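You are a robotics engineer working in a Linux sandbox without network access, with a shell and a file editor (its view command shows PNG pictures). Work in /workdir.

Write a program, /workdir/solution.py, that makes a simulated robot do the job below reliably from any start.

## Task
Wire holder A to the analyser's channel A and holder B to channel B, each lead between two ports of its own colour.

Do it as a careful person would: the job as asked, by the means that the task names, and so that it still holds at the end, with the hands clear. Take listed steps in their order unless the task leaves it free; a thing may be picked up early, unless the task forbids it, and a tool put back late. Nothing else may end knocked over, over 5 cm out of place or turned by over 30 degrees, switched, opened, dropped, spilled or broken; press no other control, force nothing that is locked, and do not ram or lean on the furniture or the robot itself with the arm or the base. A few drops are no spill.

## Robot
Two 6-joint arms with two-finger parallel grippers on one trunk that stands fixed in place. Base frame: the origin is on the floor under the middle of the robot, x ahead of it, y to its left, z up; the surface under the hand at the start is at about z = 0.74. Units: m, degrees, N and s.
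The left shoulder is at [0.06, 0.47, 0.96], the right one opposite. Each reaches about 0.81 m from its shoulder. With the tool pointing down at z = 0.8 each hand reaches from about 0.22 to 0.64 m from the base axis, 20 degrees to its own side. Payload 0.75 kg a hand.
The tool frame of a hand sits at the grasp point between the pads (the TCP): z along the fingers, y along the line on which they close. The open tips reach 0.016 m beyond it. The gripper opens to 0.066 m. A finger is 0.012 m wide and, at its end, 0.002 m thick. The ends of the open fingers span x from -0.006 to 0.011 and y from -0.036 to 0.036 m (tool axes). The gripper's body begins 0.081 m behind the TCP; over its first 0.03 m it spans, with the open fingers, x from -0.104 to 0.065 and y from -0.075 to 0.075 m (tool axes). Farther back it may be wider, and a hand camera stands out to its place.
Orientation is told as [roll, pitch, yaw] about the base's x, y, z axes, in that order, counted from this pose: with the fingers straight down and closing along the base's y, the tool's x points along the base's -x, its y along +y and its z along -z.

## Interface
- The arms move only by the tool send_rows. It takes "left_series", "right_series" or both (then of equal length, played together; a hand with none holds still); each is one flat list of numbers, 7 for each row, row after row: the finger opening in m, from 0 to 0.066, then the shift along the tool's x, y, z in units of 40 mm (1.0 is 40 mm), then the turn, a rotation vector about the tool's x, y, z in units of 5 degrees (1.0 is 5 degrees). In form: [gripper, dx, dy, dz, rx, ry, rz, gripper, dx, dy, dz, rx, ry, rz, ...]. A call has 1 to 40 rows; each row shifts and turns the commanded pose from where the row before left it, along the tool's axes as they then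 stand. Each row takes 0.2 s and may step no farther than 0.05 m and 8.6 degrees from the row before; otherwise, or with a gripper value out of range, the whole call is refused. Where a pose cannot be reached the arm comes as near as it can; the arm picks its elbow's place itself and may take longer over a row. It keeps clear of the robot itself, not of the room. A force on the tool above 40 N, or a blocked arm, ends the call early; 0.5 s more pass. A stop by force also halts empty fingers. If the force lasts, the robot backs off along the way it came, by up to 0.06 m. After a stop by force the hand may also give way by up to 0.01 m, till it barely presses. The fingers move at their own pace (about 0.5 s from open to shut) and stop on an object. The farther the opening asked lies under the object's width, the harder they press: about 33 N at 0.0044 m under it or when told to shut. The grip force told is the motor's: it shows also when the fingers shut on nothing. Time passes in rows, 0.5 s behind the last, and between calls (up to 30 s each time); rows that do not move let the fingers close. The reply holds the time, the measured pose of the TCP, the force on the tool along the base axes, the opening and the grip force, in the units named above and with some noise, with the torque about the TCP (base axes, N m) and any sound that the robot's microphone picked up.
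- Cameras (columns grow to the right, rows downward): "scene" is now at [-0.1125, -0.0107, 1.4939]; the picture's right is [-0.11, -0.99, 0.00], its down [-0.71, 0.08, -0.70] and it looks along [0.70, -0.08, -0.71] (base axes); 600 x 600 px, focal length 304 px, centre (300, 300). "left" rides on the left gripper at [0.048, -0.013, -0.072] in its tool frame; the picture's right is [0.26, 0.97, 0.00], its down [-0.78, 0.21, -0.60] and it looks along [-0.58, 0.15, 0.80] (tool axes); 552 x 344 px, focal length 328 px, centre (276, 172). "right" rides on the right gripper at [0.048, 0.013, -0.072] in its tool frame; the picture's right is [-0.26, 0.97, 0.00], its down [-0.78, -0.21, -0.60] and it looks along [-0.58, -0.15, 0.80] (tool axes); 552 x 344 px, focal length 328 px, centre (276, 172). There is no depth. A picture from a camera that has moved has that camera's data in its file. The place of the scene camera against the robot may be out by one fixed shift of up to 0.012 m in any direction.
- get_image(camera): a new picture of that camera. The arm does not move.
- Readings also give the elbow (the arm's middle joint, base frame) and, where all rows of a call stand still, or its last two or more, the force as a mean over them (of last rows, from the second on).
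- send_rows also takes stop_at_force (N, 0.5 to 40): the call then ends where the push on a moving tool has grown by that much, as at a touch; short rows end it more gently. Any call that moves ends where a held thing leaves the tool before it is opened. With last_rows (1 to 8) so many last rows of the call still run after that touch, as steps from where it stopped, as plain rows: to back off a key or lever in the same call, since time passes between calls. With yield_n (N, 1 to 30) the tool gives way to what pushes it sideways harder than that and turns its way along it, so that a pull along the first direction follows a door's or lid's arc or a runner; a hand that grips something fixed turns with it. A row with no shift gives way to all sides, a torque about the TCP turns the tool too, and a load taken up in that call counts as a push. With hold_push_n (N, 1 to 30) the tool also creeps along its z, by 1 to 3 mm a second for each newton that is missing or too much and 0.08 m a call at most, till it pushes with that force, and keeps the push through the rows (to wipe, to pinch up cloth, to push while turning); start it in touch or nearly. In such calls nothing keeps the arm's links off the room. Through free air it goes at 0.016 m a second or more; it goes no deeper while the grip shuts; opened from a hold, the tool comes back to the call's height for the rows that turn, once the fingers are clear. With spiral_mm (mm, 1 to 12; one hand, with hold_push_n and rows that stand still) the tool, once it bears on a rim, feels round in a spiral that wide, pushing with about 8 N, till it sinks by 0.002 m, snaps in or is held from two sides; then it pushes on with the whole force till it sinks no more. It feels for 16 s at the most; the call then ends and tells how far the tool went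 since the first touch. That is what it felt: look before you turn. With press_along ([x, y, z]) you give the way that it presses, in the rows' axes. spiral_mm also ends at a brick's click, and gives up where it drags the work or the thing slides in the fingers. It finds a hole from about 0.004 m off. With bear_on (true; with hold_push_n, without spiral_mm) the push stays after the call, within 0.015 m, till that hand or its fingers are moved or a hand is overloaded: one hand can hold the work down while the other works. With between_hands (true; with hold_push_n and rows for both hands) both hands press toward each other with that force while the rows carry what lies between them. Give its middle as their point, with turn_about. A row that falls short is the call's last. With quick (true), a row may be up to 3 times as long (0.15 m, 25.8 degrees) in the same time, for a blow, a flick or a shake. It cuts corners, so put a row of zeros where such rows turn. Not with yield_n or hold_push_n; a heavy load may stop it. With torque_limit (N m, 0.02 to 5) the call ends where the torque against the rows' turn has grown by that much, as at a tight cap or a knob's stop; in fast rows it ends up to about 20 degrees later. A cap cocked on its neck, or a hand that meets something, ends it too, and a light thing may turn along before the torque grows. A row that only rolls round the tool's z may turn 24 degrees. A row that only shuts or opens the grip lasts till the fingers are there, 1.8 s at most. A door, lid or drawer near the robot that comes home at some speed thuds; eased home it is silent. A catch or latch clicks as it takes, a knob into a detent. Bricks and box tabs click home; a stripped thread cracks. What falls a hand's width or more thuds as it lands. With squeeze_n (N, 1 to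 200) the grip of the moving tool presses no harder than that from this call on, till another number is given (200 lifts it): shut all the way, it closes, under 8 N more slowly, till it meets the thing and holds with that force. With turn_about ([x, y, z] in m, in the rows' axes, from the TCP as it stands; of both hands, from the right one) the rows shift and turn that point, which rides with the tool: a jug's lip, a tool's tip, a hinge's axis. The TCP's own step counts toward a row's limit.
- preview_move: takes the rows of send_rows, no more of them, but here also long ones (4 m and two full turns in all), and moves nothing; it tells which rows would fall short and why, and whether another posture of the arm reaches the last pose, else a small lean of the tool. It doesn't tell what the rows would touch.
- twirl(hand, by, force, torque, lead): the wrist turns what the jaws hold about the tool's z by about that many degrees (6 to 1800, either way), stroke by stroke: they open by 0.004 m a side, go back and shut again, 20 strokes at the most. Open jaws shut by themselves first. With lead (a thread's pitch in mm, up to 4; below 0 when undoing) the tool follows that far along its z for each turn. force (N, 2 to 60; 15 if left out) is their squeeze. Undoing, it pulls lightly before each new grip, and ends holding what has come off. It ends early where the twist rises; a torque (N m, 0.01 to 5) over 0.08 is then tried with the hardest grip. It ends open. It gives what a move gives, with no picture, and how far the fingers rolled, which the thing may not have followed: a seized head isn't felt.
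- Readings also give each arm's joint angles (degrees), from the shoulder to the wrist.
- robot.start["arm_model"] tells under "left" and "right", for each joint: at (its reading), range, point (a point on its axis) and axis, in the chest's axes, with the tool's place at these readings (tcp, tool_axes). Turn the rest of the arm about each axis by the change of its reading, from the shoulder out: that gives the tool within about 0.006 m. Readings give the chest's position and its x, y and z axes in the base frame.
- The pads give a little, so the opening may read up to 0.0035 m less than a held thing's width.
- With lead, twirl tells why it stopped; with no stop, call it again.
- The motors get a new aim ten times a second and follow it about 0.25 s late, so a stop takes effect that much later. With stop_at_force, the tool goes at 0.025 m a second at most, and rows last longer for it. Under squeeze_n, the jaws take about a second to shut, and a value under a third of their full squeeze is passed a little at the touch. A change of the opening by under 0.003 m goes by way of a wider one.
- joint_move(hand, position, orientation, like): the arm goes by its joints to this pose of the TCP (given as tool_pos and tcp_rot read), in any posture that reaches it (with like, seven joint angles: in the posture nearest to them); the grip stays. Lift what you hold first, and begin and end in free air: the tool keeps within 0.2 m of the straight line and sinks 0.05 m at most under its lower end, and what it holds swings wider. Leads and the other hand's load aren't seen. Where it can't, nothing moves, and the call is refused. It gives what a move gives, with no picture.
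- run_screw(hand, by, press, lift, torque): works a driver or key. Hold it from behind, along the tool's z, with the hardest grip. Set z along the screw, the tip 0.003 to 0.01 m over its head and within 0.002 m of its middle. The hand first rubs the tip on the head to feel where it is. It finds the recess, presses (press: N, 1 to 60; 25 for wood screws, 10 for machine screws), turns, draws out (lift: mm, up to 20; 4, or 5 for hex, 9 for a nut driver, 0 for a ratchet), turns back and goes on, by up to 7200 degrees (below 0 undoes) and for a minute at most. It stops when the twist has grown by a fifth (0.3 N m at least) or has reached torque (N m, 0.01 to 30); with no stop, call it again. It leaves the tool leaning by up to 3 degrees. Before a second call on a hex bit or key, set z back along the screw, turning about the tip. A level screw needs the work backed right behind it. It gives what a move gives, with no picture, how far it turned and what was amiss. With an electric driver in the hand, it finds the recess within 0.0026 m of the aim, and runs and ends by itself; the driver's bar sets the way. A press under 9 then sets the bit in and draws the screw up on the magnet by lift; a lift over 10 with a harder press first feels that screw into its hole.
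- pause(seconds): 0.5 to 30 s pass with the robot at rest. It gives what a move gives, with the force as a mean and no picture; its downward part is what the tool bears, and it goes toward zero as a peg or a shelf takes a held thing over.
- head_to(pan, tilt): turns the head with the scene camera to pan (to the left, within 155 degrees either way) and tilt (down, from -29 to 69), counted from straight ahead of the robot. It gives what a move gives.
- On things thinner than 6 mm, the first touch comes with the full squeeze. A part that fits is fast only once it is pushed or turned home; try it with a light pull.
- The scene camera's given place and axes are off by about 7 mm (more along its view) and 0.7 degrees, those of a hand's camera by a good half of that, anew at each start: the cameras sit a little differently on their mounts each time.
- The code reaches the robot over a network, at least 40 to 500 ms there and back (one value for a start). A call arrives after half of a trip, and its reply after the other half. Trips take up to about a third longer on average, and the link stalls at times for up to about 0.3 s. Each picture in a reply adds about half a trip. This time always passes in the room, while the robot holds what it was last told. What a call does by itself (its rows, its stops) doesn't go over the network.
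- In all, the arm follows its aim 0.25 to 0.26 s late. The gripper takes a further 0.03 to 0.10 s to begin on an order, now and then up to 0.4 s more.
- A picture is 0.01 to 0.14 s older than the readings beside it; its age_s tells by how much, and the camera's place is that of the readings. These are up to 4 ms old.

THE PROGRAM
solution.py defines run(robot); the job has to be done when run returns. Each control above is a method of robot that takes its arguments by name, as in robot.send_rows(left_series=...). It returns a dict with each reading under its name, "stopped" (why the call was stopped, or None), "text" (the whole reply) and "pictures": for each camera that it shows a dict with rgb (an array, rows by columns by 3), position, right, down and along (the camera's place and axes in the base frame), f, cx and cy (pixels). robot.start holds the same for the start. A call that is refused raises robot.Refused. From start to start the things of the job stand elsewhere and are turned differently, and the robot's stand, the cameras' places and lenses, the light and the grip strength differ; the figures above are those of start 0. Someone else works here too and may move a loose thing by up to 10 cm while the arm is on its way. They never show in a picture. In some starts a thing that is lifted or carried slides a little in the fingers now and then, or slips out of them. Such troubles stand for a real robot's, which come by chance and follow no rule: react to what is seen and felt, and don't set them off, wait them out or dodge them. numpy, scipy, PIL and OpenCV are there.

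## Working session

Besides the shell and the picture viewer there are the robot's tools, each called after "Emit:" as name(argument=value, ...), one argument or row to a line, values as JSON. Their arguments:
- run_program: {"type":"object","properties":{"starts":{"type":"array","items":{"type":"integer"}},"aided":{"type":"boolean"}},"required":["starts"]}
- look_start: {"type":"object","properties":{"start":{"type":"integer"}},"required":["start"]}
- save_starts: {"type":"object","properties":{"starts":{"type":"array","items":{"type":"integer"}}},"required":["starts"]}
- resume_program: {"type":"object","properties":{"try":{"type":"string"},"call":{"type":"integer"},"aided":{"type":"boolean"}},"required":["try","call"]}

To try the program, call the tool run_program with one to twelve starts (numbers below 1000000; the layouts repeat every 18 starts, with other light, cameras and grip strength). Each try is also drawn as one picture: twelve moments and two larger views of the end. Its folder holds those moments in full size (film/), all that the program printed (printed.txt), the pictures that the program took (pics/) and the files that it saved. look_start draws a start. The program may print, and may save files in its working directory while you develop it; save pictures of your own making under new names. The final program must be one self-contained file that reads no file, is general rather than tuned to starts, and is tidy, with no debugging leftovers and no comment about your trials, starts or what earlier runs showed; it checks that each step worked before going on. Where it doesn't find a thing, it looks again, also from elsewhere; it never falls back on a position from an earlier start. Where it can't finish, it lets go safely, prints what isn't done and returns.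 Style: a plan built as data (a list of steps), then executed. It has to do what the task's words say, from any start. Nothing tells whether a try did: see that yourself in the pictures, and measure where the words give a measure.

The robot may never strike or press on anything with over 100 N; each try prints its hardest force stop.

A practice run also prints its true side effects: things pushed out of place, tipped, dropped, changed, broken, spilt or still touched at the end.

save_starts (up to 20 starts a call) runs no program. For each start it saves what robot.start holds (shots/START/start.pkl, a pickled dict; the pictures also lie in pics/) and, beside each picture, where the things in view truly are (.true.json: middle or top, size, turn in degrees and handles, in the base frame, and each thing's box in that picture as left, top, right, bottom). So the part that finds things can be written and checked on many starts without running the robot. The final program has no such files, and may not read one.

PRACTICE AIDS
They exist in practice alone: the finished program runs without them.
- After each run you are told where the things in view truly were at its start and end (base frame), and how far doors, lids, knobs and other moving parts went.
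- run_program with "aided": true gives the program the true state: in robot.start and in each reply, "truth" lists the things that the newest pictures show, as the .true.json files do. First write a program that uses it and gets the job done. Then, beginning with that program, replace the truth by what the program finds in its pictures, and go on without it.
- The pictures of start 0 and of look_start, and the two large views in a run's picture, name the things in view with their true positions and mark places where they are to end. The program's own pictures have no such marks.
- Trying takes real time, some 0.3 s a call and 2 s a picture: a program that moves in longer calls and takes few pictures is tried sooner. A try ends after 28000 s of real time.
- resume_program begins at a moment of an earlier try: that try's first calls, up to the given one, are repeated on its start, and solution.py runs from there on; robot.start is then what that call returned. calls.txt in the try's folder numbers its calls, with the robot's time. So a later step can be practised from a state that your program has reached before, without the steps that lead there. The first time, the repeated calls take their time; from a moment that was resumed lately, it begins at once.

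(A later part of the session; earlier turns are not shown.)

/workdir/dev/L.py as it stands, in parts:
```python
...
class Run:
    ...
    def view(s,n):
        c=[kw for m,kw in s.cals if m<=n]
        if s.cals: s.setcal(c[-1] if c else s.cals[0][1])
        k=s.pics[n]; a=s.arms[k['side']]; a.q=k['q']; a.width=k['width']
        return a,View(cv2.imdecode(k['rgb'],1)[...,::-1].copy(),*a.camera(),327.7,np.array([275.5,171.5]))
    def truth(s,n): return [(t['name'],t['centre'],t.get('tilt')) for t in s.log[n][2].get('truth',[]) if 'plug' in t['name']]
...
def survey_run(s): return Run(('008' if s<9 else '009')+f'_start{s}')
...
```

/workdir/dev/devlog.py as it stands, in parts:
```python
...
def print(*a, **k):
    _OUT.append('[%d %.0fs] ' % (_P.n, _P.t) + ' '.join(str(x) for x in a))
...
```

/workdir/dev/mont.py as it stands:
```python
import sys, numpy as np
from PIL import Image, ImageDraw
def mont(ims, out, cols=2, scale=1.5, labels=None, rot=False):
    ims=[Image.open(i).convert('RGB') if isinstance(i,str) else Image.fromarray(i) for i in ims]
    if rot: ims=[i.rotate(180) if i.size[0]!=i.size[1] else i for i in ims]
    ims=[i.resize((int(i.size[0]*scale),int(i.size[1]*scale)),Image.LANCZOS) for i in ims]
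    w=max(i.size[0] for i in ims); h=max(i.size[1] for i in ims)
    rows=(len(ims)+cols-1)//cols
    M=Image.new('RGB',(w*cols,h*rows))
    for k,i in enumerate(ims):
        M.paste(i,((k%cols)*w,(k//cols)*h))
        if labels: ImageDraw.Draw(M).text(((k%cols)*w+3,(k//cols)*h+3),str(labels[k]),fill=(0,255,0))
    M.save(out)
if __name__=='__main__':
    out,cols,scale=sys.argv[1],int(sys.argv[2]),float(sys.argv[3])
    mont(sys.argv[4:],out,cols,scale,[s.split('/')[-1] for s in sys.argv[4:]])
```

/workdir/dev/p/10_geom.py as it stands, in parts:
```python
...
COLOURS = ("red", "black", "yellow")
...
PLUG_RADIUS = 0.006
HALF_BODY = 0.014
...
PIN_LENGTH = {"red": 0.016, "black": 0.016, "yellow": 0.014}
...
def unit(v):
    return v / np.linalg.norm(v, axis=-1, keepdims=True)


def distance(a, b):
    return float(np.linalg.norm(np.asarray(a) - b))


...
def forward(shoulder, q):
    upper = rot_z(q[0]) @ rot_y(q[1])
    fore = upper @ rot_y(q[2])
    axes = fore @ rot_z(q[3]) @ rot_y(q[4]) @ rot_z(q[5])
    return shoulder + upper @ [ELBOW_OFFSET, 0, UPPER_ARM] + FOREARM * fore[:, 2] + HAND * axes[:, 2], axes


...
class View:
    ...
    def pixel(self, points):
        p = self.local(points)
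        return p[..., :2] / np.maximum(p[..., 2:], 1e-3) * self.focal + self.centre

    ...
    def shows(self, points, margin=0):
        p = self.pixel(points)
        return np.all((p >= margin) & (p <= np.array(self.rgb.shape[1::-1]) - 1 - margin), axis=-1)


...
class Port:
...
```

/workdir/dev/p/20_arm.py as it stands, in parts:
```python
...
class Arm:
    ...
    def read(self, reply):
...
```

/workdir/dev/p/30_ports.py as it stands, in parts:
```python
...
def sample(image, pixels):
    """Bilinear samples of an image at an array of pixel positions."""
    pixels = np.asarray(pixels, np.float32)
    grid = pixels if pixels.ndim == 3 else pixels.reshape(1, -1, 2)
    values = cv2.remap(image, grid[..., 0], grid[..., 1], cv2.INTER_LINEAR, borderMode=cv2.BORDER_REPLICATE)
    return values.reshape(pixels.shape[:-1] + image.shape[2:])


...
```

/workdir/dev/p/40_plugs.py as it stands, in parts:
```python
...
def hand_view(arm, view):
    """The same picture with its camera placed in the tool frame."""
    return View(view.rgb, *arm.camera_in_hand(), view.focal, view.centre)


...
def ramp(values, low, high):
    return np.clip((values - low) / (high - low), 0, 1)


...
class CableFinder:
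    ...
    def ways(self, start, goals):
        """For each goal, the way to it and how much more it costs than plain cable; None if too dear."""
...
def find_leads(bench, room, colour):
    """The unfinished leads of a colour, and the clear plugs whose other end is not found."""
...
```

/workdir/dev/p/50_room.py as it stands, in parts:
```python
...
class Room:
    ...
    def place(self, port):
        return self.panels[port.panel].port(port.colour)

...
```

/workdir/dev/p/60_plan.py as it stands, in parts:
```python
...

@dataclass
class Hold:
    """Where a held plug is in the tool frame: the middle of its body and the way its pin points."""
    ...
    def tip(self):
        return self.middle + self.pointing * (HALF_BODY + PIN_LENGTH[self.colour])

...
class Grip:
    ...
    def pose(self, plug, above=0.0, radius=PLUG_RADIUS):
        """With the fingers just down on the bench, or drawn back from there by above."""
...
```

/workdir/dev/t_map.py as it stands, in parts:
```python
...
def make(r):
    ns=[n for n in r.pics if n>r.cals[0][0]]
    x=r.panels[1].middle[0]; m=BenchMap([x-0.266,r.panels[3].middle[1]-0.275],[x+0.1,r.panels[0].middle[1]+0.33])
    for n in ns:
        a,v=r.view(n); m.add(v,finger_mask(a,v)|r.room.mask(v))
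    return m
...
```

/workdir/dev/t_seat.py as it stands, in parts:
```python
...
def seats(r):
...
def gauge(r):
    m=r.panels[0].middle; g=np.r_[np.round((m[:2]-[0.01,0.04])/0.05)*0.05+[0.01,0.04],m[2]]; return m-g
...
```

View /tmp/a.png

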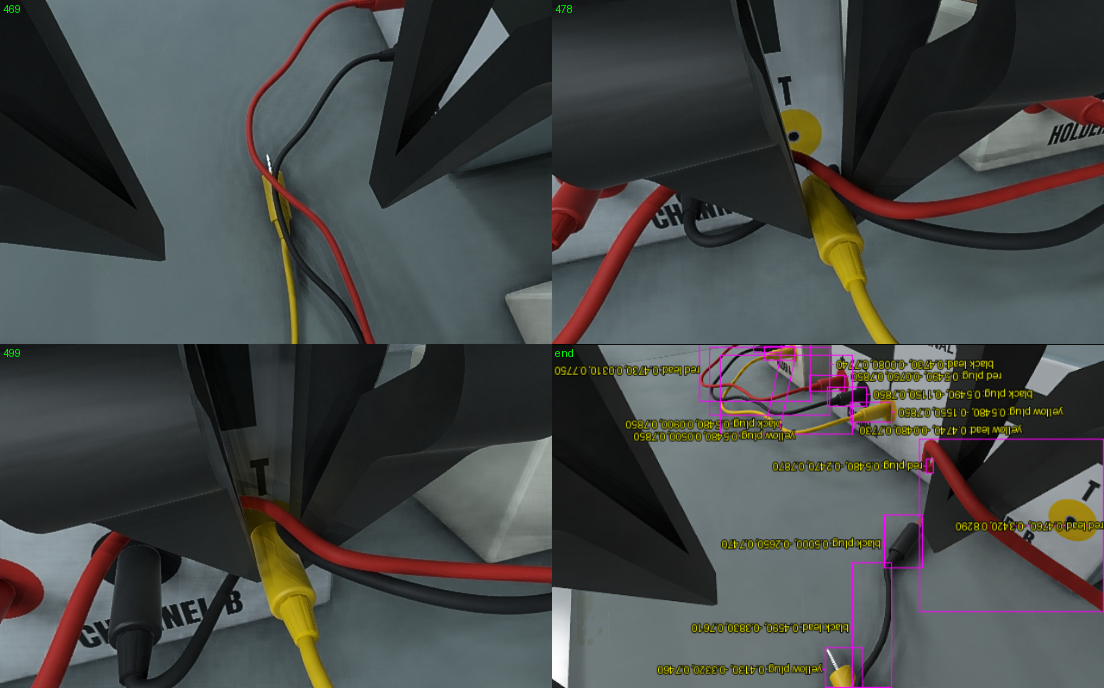

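```bash
cd /workdir/dev; cat > v_zoom.py <<'E'
from t_seat import *
def rings(hv,mid,pt,prof):
    u=np.cross(pt,[0,1,0]); out=[]
    for s,rad in prof:
        a=np.linspace(0,2*np.pi,40); out.append(hv.pixel(mid+s*pt+rad*(np.outer(np.cos(a),u)+np.outer(np.sin(a),[0,1,0]))))
    return out
ims=[]
for path,ns in (('010_start3',(463,366,636)),('010_start1',(445,))):
    r=Run(path)
    for n,b,m,ok,kw in seats(r):
        if n not in ns: continue
        a,v=r.view(b); hv=hand_view(a,v); c=hv.pixel(kw['hold'][0])
        K=3; im=cv2.resize((255*(v.rgb/255.)**0.7).astype(np.uint8),None,fx=K,fy=K,interpolation=cv2.INTER_CUBIC)
        for P in rings(hv,*kw['hold'],[(-0.014,0.006),(0.014,0.006),(0.030,0.002),(-0.024,0.003)]):
            for p in P[::2]: cv2.circle(im,tuple(np.round((p+0.5)*K-0.5).astype(int)),1,(0,255,0),-1)
        x0=int(c[0]-55);y0=max(int(c[1]-100),0); ims.append(im[y0*K:(y0+190)*K,x0*K:(x0+110)*K][::-1,::-1].copy())
mont(ims,'/tmp/a.png',4,1.0)
E
rm -f /tmp/a.png; python3 v_zoom.py
```

```text
(no output)
```

View /tmp/a.png

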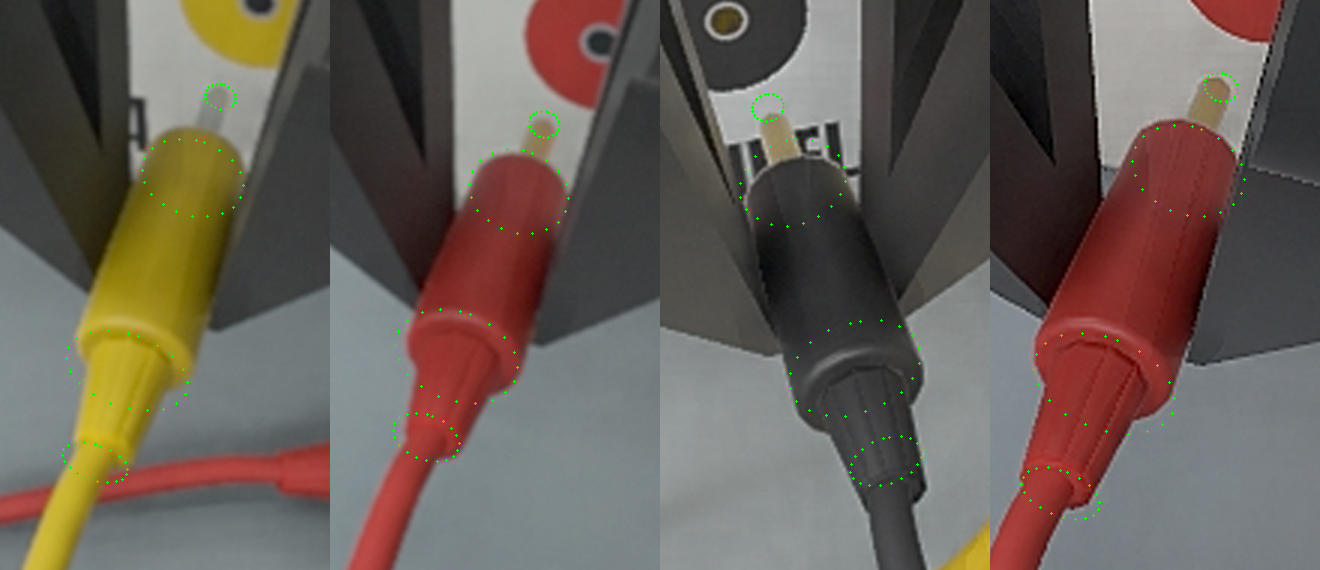

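```bash
cd /workdir/dev; python3 - <<'E'
s=open('p/60_plan.py').read()
i=s.index('@dataclass\nclass Hold:'); j=s.index('@dataclass\nclass Grip:')
hold=s[i:j]
open('p/60_plan.py','w').write(s[:i]+s[j:])
new='''# ---------------------------------------------------------------- seeing the plug in the hand

'''+hold.rstrip()+'''

    def moved(self, change):
        """Shifted along itself, across in the fingers' plane and sideways, then pitched and slewed."""
        side = np.array([0.0, 1.0, 0.0])
        across = unit(np.cross(self.pointing, side))
        return Hold(self.colour, self.middle + change[:3] @ [self.pointing, across, side],
                    unit(self.pointing + np.tan(change[3]) * across + np.tan(change[4]) * side))

    def outline(self, view):
        """Pixels on the plug's outline in a picture whose camera is in the tool frame, and their outward ways."""
        toward = view.place - self.middle
        toward -= (toward @ self.pointing) * self.pointing
        along, radius, angle, end = OUTLINE.T
        angle = np.where(end == 0, np.sign(angle) * np.arccos(radius / np.linalg.norm(toward)), angle)
        near, side = unit(toward), np.cross(self.pointing, unit(toward))
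        radial = np.outer(np.cos(angle), near) + np.outer(np.sin(angle), side)
        points = self.middle + np.outer(along, self.pointing) + radius[:, None] * radial
        tangents = np.where(end[:, None] == 0, self.pointing, np.cross(self.pointing, radial))
        pixels = view.pixel(points)
        normals = unit(view.pixel(points + 1e-4 * tangents) - pixels)[:, ::-1] * [1, -1]
        outward = np.sum((view.pixel(points + 1e-4 * radial) - pixels) * normals, axis=1)
        return pixels, normals * np.sign(outward)[:, None]


# Points on a plug's outline: how far along, how far from its axis, at what angle, and whether on an end.
OUTLINE = np.array([(along, PLUG_RADIUS, side, 0) for along in np.linspace(-0.012, 0.012, 9) for side in (-1, 1)]
                   + [(along, 0.0058 + 0.11 * along, side, 0) for along in (-0.02, -0.0215, -0.023) for side in (-1, 1)]
                   + [(HALF_BODY - 0.0005, 0.0056, angle, 1) for angle in np.linspace(-1.2, 1.2, 12)]
                   + [(0.0005 - HALF_BODY, 0.0056, side * angle, 1) for angle in (1.8, 2.0, 2.2) for side in (-1, 1)])


def plug_likeness(view, colour):
    """A picture that is the brighter the more a pixel looks like a plug of a colour."""
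    r, g, b = np.moveaxis(cv2.GaussianBlur(view.rgb.astype(np.float32), (0, 0), 0.7) + 8, -1, 0)
    if colour == "black":
        return -0.6 * np.log(np.maximum(r, b))
    return 2 * ((r - g) / (r + g) if colour == "red" else (g - b) / (g + b))


def fit_hold(view, hold):
    """Where a held plug is by its outline in a hand picture, and the share of the outline that shows."""
    likeness = plug_likeness(view, hold.colour)
    spread = np.array([0.005, 0.002, 0.001, 0.07, 0.02])

    def steps(change, offsets, gap):
        pixels, normals = hold.moved(change).outline(view)
        places = pixels[:, None] + offsets[:, None] * normals[:, None]
        inside, outside = (sample(likeness, places + way * gap * normals[:, None]) for way in (-1, 1))
        return places, normals, inside - outside

    def merit(change):
        return np.clip(steps(change, np.zeros(1), 2.5)[2], -0.1, 0.3).mean() - 0.008 * np.linalg.norm(change / spread)

    change = max((np.array([a / 1000, b / 1000, y / 1000, pitch, 0.0]) for a, b, y, pitch in itertools.product(
        range(-10, 11), (-6, -3, 0, 3, 6), (-1, 0, 1), (-0.3, -0.15, 0, 0.15, 0.3))), key=merit)
    for reach in (5.0, 3.0, 2.0):
        offsets = np.arange(-reach, reach + 0.1, 0.25)
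        places, normals, contrast = steps(change, offsets, 1.2)
        best = contrast.argmax(axis=1)
        edges = places[np.arange(len(best)), best]
        weights = ramp(contrast.max(axis=1), 0.04, 0.2) * (np.abs(offsets[best]) < reach)

        def residuals(values):
            misses = np.sum((hold.moved(values).outline(view)[0] - edges) * normals, axis=1)
            return np.r_[weights * misses / 0.7, values / spread]

        result = least_squares(residuals, change, loss="cauchy", f_scale=1.5, x_scale=spread)
        change = result.x
    return hold.moved(change), np.mean((weights > 0.5) & (np.abs(result.fun[:len(weights)]) < 1.5))


'''
open('p/45_hold.py','w').write(new)
E
cat > t_hold.py <<'E'
from t_seat import *
ims=[];lab=[]
for path in sys.argv[2:]:
    r=Run(path); g=gauge(r); print(path)
    for n,b,m,ok,kw in seats(r):
        a,v=r.view(b); hv=hand_view(a,v); h0=Hold(kw['port'][1],*kw['hold']); t0=time.time(); h,share=fit_hold(hv,h0); dt=time.time()-t0
        p,R=a.pose(); c0=p+R@(h0.middle+0.003*h0.pointing); c=p+R@(h.middle+0.003*h.pointing); t=near(r,b,h.colour,c-g)
        e=(1000*(np.array(t['centre'])+g-c)).round(1) if t and distance(np.array(t['centre'])+g,c)<0.02 else None
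        pt=R@h.pointing; port=Port(*kw['port'])
        a.read(r.log[m][2]); p,R=a.pose(); f=lambda h:(1000*(p+R@h.tip()-r.room.place(port))-[PIN_LENGTH[h.colour]*1000,0,0]).round(1)
        if sys.argv[1]=='1': print(n,kw['side'][0],h.colour[0],'%.2f'%share,'shift',(1000*(c-c0)).round(1),'err',e,'tilt %.0f/%s yaw %.1f'%(np.degrees(np.arccos(pt[2])),e is not None and t['tilt'],np.degrees(np.arctan2(pt[1],pt[0]))),'end',f(h0),f(h),'' if ok else 'NO')
        K=2; im=cv2.resize((255*(v.rgb/255.)**0.7).astype(np.uint8),None,fx=K,fy=K,interpolation=cv2.INTER_CUBIC); cc=hv.pixel(h.middle)
        for q in h.outline(hv)[0]: cv2.circle(im,tuple(np.round((q+0.5)*K-0.5).astype(int)),1,(0,255,0),-1)
        x0=int(cc[0]-45);y0=max(int(cc[1]-85),0); ims.append(im[y0*K:(y0+150)*K,x0*K:(x0+90)*K][::-1,::-1].copy()); lab.append(n)
mont(ims,'/tmp/a.png',8,1.0,lab); print(dt)
E
rm -f /tmp/a.png; python3 t_hold.py 1 010_start1 010_start3
```

```text
010_start1
73 r b 0.74 shift [ 2.2  0.3 -2. ] err [-5.1  0.3  2.1] tilt 82/92 yaw 1.2 end [-0.5  0.4 -0.3] [1.5 0.9 1.4] 
104 r b 0.74 shift [ 1.4 -0.4 -3.2] err [-7.6  1.   2.7] tilt 83/90 yaw 1.9 end [ 1.5 -0.2 -0.8] [ 2.6  0.  -0.8] 
148 r y 0.81 shift [ 2.9 -0.3 -2.9] err None tilt 84/False yaw 1.0 end [-0.5 -0.2 -0.4] [ 2.2 -0.2 -0.4] 
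177 r y 0.83 shift [ 3.2  0.4 -2.9] err None tilt 84/False yaw 2.6 end [-0.4  0.2 -0.6] [ 2.6  1.6 -0.5] Traceback (most recent call last):
  File "/workdir/dev/t_hold.py", line 10, in <module>
    a.read(r.log[m][2]); p,R=a.pose(); f=lambda h:(1000*(p+R@h.tip()-r.room.place(port))-[PIN_LENGTH[h.colour]*1000,0,0]).round(1)
    ~~~~~~^^^^^^^^^^^^^
  File "/workdir/dev/p/20_arm.py", line 24, in read
    axes = Rotation.from_euler("xyz", reply[self.side + "_tcp_rot"], degrees=True).as_matrix() @ TOOL_DOWN
                                      ~~~~~^^^^^^^^^^^^^^^^^^^^^^^^
KeyError: 'left_tcp_rot'
```

```bash
cd /workdir/dev; sed -i "s/a.read(r.log\[m\]\[2\]);/a.read(r.log[m if r.log[m][0]=='send_rows' else m-1][2]);/" t_hold.py; rm -f /tmp/a.png; python3 t_hold.py 1 010_start1 010_start3 | cut -c1-100
```

```text
010_start1
73 r b 0.74 shift [ 2.2  0.3 -2. ] err [-5.1  0.3  2.1] tilt 82/92 yaw 1.2 end [-0.5  0.4 -0.3] [1.5
104 r b 0.74 shift [ 1.4 -0.4 -3.2] err [-7.6  1.   2.7] tilt 83/90 yaw 1.9 end [ 1.5 -0.2 -0.8] [ 2
148 r y 0.81 shift [ 2.9 -0.3 -2.9] err None tilt 84/False yaw 1.0 end [-0.5 -0.2 -0.4] [ 2.2 -0.2 -
177 r y 0.83 shift [ 3.2  0.4 -2.9] err None tilt 84/False yaw 2.6 end [-0.4  0.2 -0.6] [ 2.6  1.6 -
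222 l r 0.71 shift [-1.1  0.8  0.8] err [-2.8 -0.1  1.2] tilt 82/91 yaw 1.1 end [6.5 0.5 2.8] [5.1 1
282 l b 0.67 shift [0.9 0.7 0.2] err [-1.3  0.   0.7] tilt 83/92 yaw 0.8 end [ 0.   0.3 -0.3] [0.8 1
315 r b 0.74 shift [ 2.2  0.4 -0.6] err [-4.7 -0.2  1.5] tilt 81/92 yaw -1.5 end [ 1.4  2.1 -0.2] [3
365 l y 0.86 shift [ 2.3  0.9 -0.7] err [-4.  -0.8  2.7] tilt 79/91 yaw -0.6 end [-0.   0.3 -0.2] [1
399 l y 0.71 shift [ 1.6 -0.1 -3.2] err [-6.8  0.8  3.1] tilt 78/91 yaw 2.2 end [ 0.7 -0.5 -0.8] [1.
445 l r 0.69 shift [ 2.2  0.9 -1.3] err [-2.7  0.   1.6] tilt 82/89 yaw -0.7 end [-0.2  0.3 -1. ] [1
495 l r 0.74 shift [ 0.5  0.5 -1.7] err [-3.4 -0.3  1.6] tilt 82/90 yaw 0.6 end [ 0.3 -0.2 -0.5] [0.
010_start3
71 r r 0.76 shift [ 2.  -0.4 -0.8] err [-5.   0.3  2.5] tilt 80/91 yaw 3.8 end [-0.4  0.1  0.3] [1.2
108 r r 0.71 shift [ 1.  -0.2 -1.3] err [-3.3 -0.3  1.5] tilt 88/90 yaw 0.9 end [-0.8  0.2 -0. ] [ 0
154 r b 0.81 shift [ 0.1 -0.1  0. ] err [-3.3 -0.4  1.7] tilt 82/91 yaw 2.8 end [1.3 0.  0. ] [1.2 1
190 r b 0.71 shift [ 3.1 -0.3 -4.1] err [-4.8 -0.   2.9] tilt 84/89 yaw 1.2 end [-0.9  0.3  1.5] [ 2
229 r y 0.76 shift [ 3.4 -1.2 -4.8] err None tilt 85/False yaw 1.2 end [-0.4  0.9  0.7] [ 2.9  0.5 -
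274 r y 0.76 shift [ 2.2  0.8 -5. ] err None tilt 85/False yaw 0.3 end [-13.1  -0.4  -1.1] [-11.    
321 r y 0.74 shift [ 2.2  0.5 -3.9] err None tilt 81/False yaw -0.1 end [0.7 0.1 0.1] [2.6 0.1 0.2] 
366 l y 0.67 shift [ 4.5  0.4 -2.6] err [-4.9 -0.4  4.3] tilt 79/92 yaw -0.4 end [-0.9  0.4 -0.3] [3
414 r y 0.71 shift [ 1.3 -0.4 -4.9] err [-6.4 -0.7  4.3] tilt 79/90 yaw 0.6 end [1.9 0.4 0.4] [ 2.7 
463 l r 0.71 shift [ 5.6  0.6 -4.7] err [-5.  -0.6  4.5] tilt 82/90 yaw -0.5 end [-0.7  0.   0.6] [ 
496 l r 0.74 shift [ 2.6 -0.2 -3.2] err [-3.2  0.3  2.6] tilt 83/90 yaw 0.9 end [-4.8 -0.3 -0. ] [-2
547 l r 0.71 shift [-1.1  0.1  1.4] err [ 0.6 -0.4 -0.8] tilt 94/87 yaw -1.5 end [-14.   -0.9  -0.1]
595 l r 0.81 shift [ 8.  -0.5 -6.6] err [-7.8  0.1  6. ] tilt 78/90 yaw -0.2 end [-1.   0.5  1.3] [ 
636 r b 0.74 shift [ 0.2 -0.3 -2.8] err [-4.8  0.1  3. ] tilt 82/91 yaw 0.3 end [3.6 0.5 0.3] [3.5 0
672 l b 0.71 shift [ 3.3  0.4 -2.7] err [-4.1 -0.6  2.8] tilt 84/90 yaw -0.1 end [ 0.4  0.2 -0.1] [ 
0.29627084732055664
```

View /tmp/a.png

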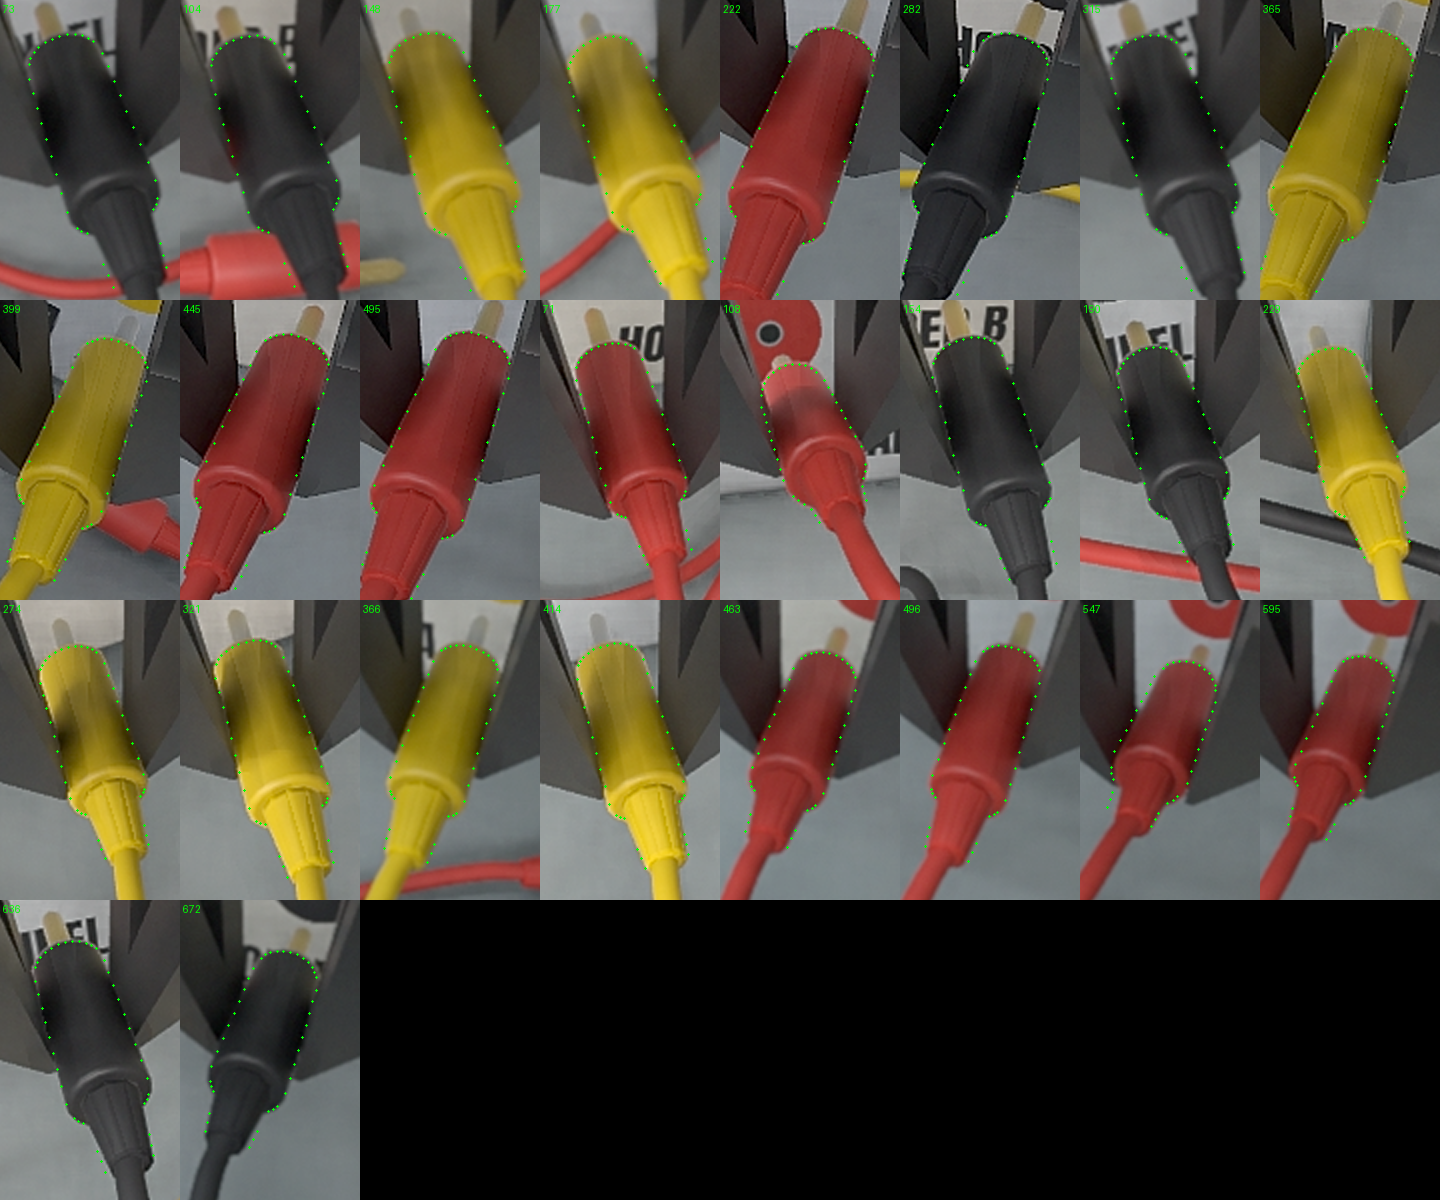

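```bash
cd /workdir/dev; python3 - <<'E'
s=open('L.py').read()
s=s.replace("327.7,np.array([275.5,171.5]))","P['f'],np.array([P['cx'],P['cy']])-0.5)").replace("k=s.pics[n]; a=","k=s.pics[n]; P=s.log[n][2]['pictures'][k['side']]; a=")
open('L.py','w').write(s)
from L import *
for s in range(4):
    r=Run(f'010_start{s}'); print([r.view(n)[1].focal for n in (min(r.pics),[n for n in r.pics if r.pics[n]['side']=='right'][0])], r.view(min(r.pics))[1].centre,[a.errors[6:9]*1000 for a in r.arms.values()])
E
cat > t_hold2.py <<'E'
from t_seat import *
import L
D=[]
for path in sys.argv[1:]:
    r=Run(path); g=gauge(r)
    for n,b,m,ok,kw in seats(r):
        a,v=r.view(b); hv=hand_view(a,v); h0=Hold(kw['port'][1],*kw['hold']); p,R=a.pose(); t=near(r,b,h0.colour,p-g)
        if t and distance(np.array(t['centre'])+g,p)>0.04: t=None
        a.read(r.log[m if r.log[m][0]=='send_rows' else m-1][2])
        D.append((hv,h0,p,R,t,g,a.pose(),r.room.place(Port(*kw['port'])),ok))
def ev(label,fit=True):
    E=[];S=[]
    for hv,h0,p,R,t,g,(p1,R1),port,ok in D:
        h,share=fit_hold(hv,h0) if fit else (h0,0); S.append(share)
        if t: E.append([*(1000*(p+R@(h.middle+0.003*h.pointing)-np.array(t['centre'])-g)),np.degrees(np.arccos((R@h.pointing)[2]))-t['tilt'],*(1000*(p1+R1@h.tip()-port)-[PIN_LENGTH[h.colour]*1000,0,0] if ok else [np.nan]*3)])
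    E=np.array(E); print(label,'mean',np.nanmean(E,0).round(1),'sd',np.nanstd(E,0).round(1),'share %.2f min %.2f'%(np.mean(S),min(S)))
def outline(front,rear,rad,edge,boot):
    return np.array([(along, rad, side, 0) for along in np.linspace(-0.012, 0.012, 9) for side in (-1, 1)]
                   + [(along, boot + 0.11 * along, side, 0) for along in (-0.02, -0.0215, -0.023) for side in (-1, 1)]
                   + [(front, edge, angle, 1) for angle in np.linspace(-1.2, 1.2, 12)]
                   + [(-rear, edge, side * angle, 1) for angle in (1.8, 2.0, 2.2) for side in (-1, 1)])
if __name__=='__main__':
    ev('none',False)
    for sh in [(.0135,.0135,.006,.0056,.0058),(.013,.013,.006,.0056,.0054),(.013,.013,.0058,.0055,.0054),(.0135,.0135,.0058,.0055,.0054)]:
        L.OUTLINE=outline(*sh); ev(str(sh))
E
python3 t_hold2.py 010_start0 010_start1 010_start2 010_start3
```

```text
[327.7, 327.7] [275.5 171.5] [array([-1.8106,  0.2435, -0.1407]), array([ 0.1114, -2.8041,  0.9437])]
[327.7, 327.7] [275.5 171.5] [array([-7.6563, -1.0371,  3.1707]), array([-3.8652, -0.9435,  4.9639])]
[327.7, 327.7] [275.5 171.5] [array([ 5.1348,  0.9175, -8.0064]), array([ 1.5799, -0.0114,  0.6563])]
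[327.7, 327.7] [275.5 171.5] [array([ 8.3096, -0.0553, -6.313 ]), array([ 2.5094, -3.519 , -4.016 ])]
none mean [ 0.9  0.3 -0.3 -0.7  0.4  0.1 -0.2] sd [2.3 0.6 0.8 1.1 1.4 0.5 0.6] share 0.00 min 0.00
(0.0135, 0.0135, 0.006, 0.0056, 0.0058) mean [ 2.7  0.3 -2.3 -7.3  2.1  0.3  0.8] sd [2.6 0.6 1.2 3.6 1.2 0.5 1.4] share 0.75 min 0.60
(0.013, 0.013, 0.006, 0.0056, 0.0054) mean [ 1.8  0.4 -1.3 -9.   0.9  0.4  2.7] sd [2.6 0.6 1.2 3.  1.1 0.7 1.6] share 0.80 min 0.69
(0.013, 0.013, 0.0058, 0.0055, 0.0054) mean [ 0.7  0.4 -0.3 -7.4  0.   0.3  2.9] sd [2.5 0.6 1.  2.9 1.  0.7 1.5] share 0.81 min 0.64
(0.0135, 0.0135, 0.0058, 0.0055, 0.0054) mean [ 1.   0.4 -0.6 -3.9  0.4  0.2  1. ] sd [2.5 0.6 1.  2.4 1.  0.6 1.2] share 0.84 min 0.64
```

```bash
cd /workdir/dev; python3 - 010_start0 010_start1 010_start2 010_start3 <<'E'
from t_hold2 import *
for s in range(4):
    r=Run(f'010_start{s}'); n=min(r.pics); P=r.log[n][2]['pictures']['left']; p,R=forward(r.arms['left'].shoulder,r.pics[n]['q']); print(((P['position']-p)@R*1000).round(1),(P['along']@R).round(3))
for sh in [(.014,.014,.0058,.0055,.0054),(.014,.014,.0058,.0052,.0054),(.0137,.0137,.0057,.0054,.0053),(.014,.0135,.0059,.0055,.0053)]:
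    L.OUTLINE=outline(*sh); ev(str(sh))
E
```

```text
[ 48.5 -12.6 -72.7] [-0.577  0.15   0.803]
[ 48.2 -12.9 -72.4] [-0.576  0.151  0.803]
[ 47.4 -12.4 -71.5] [-0.579  0.152  0.801]
[ 47.7 -13.1 -71.9] [-0.577  0.154  0.802]
(0.014, 0.014, 0.0058, 0.0055, 0.0054) mean [ 1.3  0.3 -0.9 -1.1  0.7  0.1 -0.5] sd [2.5 0.5 1.  2.1 1.  0.6 1.1] share 0.86 min 0.67
(0.014, 0.014, 0.0058, 0.0052, 0.0054) mean [ 1.1  0.4 -0.7 -3.5  0.5  0.2  0.8] sd [2.6 0.6 1.1 2.3 1.1 0.6 1.1] share 0.85 min 0.71
(0.0137, 0.0137, 0.0057, 0.0054, 0.0053) mean [ 0.1  0.4  0.3 -1.6 -0.4  0.2  0.8] sd [2.5 0.6 1.  2.3 1.1 0.6 1.1] share 0.86 min 0.71
(0.014, 0.0135, 0.0059, 0.0055, 0.0053) mean [ 1.2  0.3 -1.1 -3.   0.6  0.2  0.2] sd [2.5 0.5 1.  2.3 1.  0.6 1.1] share 0.84 min 0.71
```

```bash
cd /workdir/dev; python3 - <<'E'
from t_map import *
for s in (0,3):
    r=Run(f'010_start{s}'); T={}
    for n in sorted(r.pics)[-6:]:
        for t in r.log[n][2]['truth']:
            if 'lead' in t['name']: T[str(t['centre'])]=(t['name'][0],t['centre'],t['size'],t['foot_top_z'])
    print(s,r.panels[0].middle-gauge(r),*T.values(),sep='\n')
for s in range(18):
    if s==9: continue
    r=survey_run(s); m=make(r); out=[]
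    for c in COLOURS:
        for l in find_leads(m,r.room,c)[0]:
            for e in l.ends:
                for side in (0,1):
                    mid=(r.panels[2*side].middle+r.panels[2*side+1].middle)/2
                    u=abs(e.middle[1]-mid[1])/0.1775; v=(mid[0]-e.middle[0])/0.14
                    if u**4+v**4<1: out.append('AB'[side]+':'+c[0]+('a' if l.cable[:,1].mean()>r.panels[1].middle[1]-0.085 else 'b')+'%.0f'%(v*140))
    print(s,*sorted(out))
E
```

```text
Traceback (most recent call last):
  File "<stdin>", line 6, in <module>
KeyError: 'size'
```

```bash
cd /workdir/dev; python3 - <<'E'
from t_map import *
r=Run(f'010_start3'); n=sorted(r.pics)[-5]; print([t for t in r.log[n][2]['truth'] if 'lead' in t['name']][0])
for s in range(18):
    if s==9: continue
    r=survey_run(s); m=make(r); out=[]
    for c in COLOURS:
        for l in find_leads(m,r.room,c)[0]:
            for e in l.ends:
                for side in (0,1):
                    mid=(r.panels[2*side].middle+r.panels[2*side+1].middle)/2
                    u=abs(e.middle[1]-mid[1])/0.1775; v=(mid[0]-e.middle[0])/0.14
                    if u**4+v**4<1: out.append('AB'[side]+':'+c[0]+('a' if l.cable[:,1].mean()>r.panels[1].middle[1]-0.085 else 'b')+'%.0f'%(v*140))
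    print(s,'%.2f'%r.panels[0].middle[0],*sorted(out))
E
```

```text
{'name': 'red lead', 'centre': [0.387, 0.085, 0.772], 'corners': [[0.357, 0.137, 0.762], [0.403, -0.021, 0.784], [0.423, -0.025, 0.784], [0.424, 0.18, 0.785]], 'top_z': 0.785}
0 0.51 A:ya81 B:bb71 B:rb45
1 0.51 A:ba112 A:rb30 A:ya70 B:bb98 B:rb53
2 0.57 A:ya82 B:bb75 B:yb113
3 0.46 A:ra44 A:ya80 B:bb113 B:rb51
4 0.51 A:ba11 A:ya69 B:bb82
5 0.51 A:ba31 A:ya116 B:bb80
6 0.52 A:ba114 A:ya26 A:ya79 B:bb43 B:bb99 B:rb54
7 0.51 A:rb53 A:ya91 B:bb75 B:rb122
8 0.46 A:ba33 A:ra125 A:ya77 B:bb100 B:yb127
10 0.46 A:bb28 A:ra34 A:ya56 A:ya59 B:bb72 B:rb49
11 0.51 A:rb105 A:ya30 B:bb91
12 0.46 A:ba124 A:ya66 B:bb114 B:rb131
13 0.51 A:ya35 B:bb60
14 0.46 A:ya112 B:rb53
15 0.46 A:ba81 A:ya49 B:bb99 B:yb71
16 0.56 A:ba42 A:ya106 B:bb56
17 0.46 A:ba37 A:ya43 B:bb97 B:rb36
```

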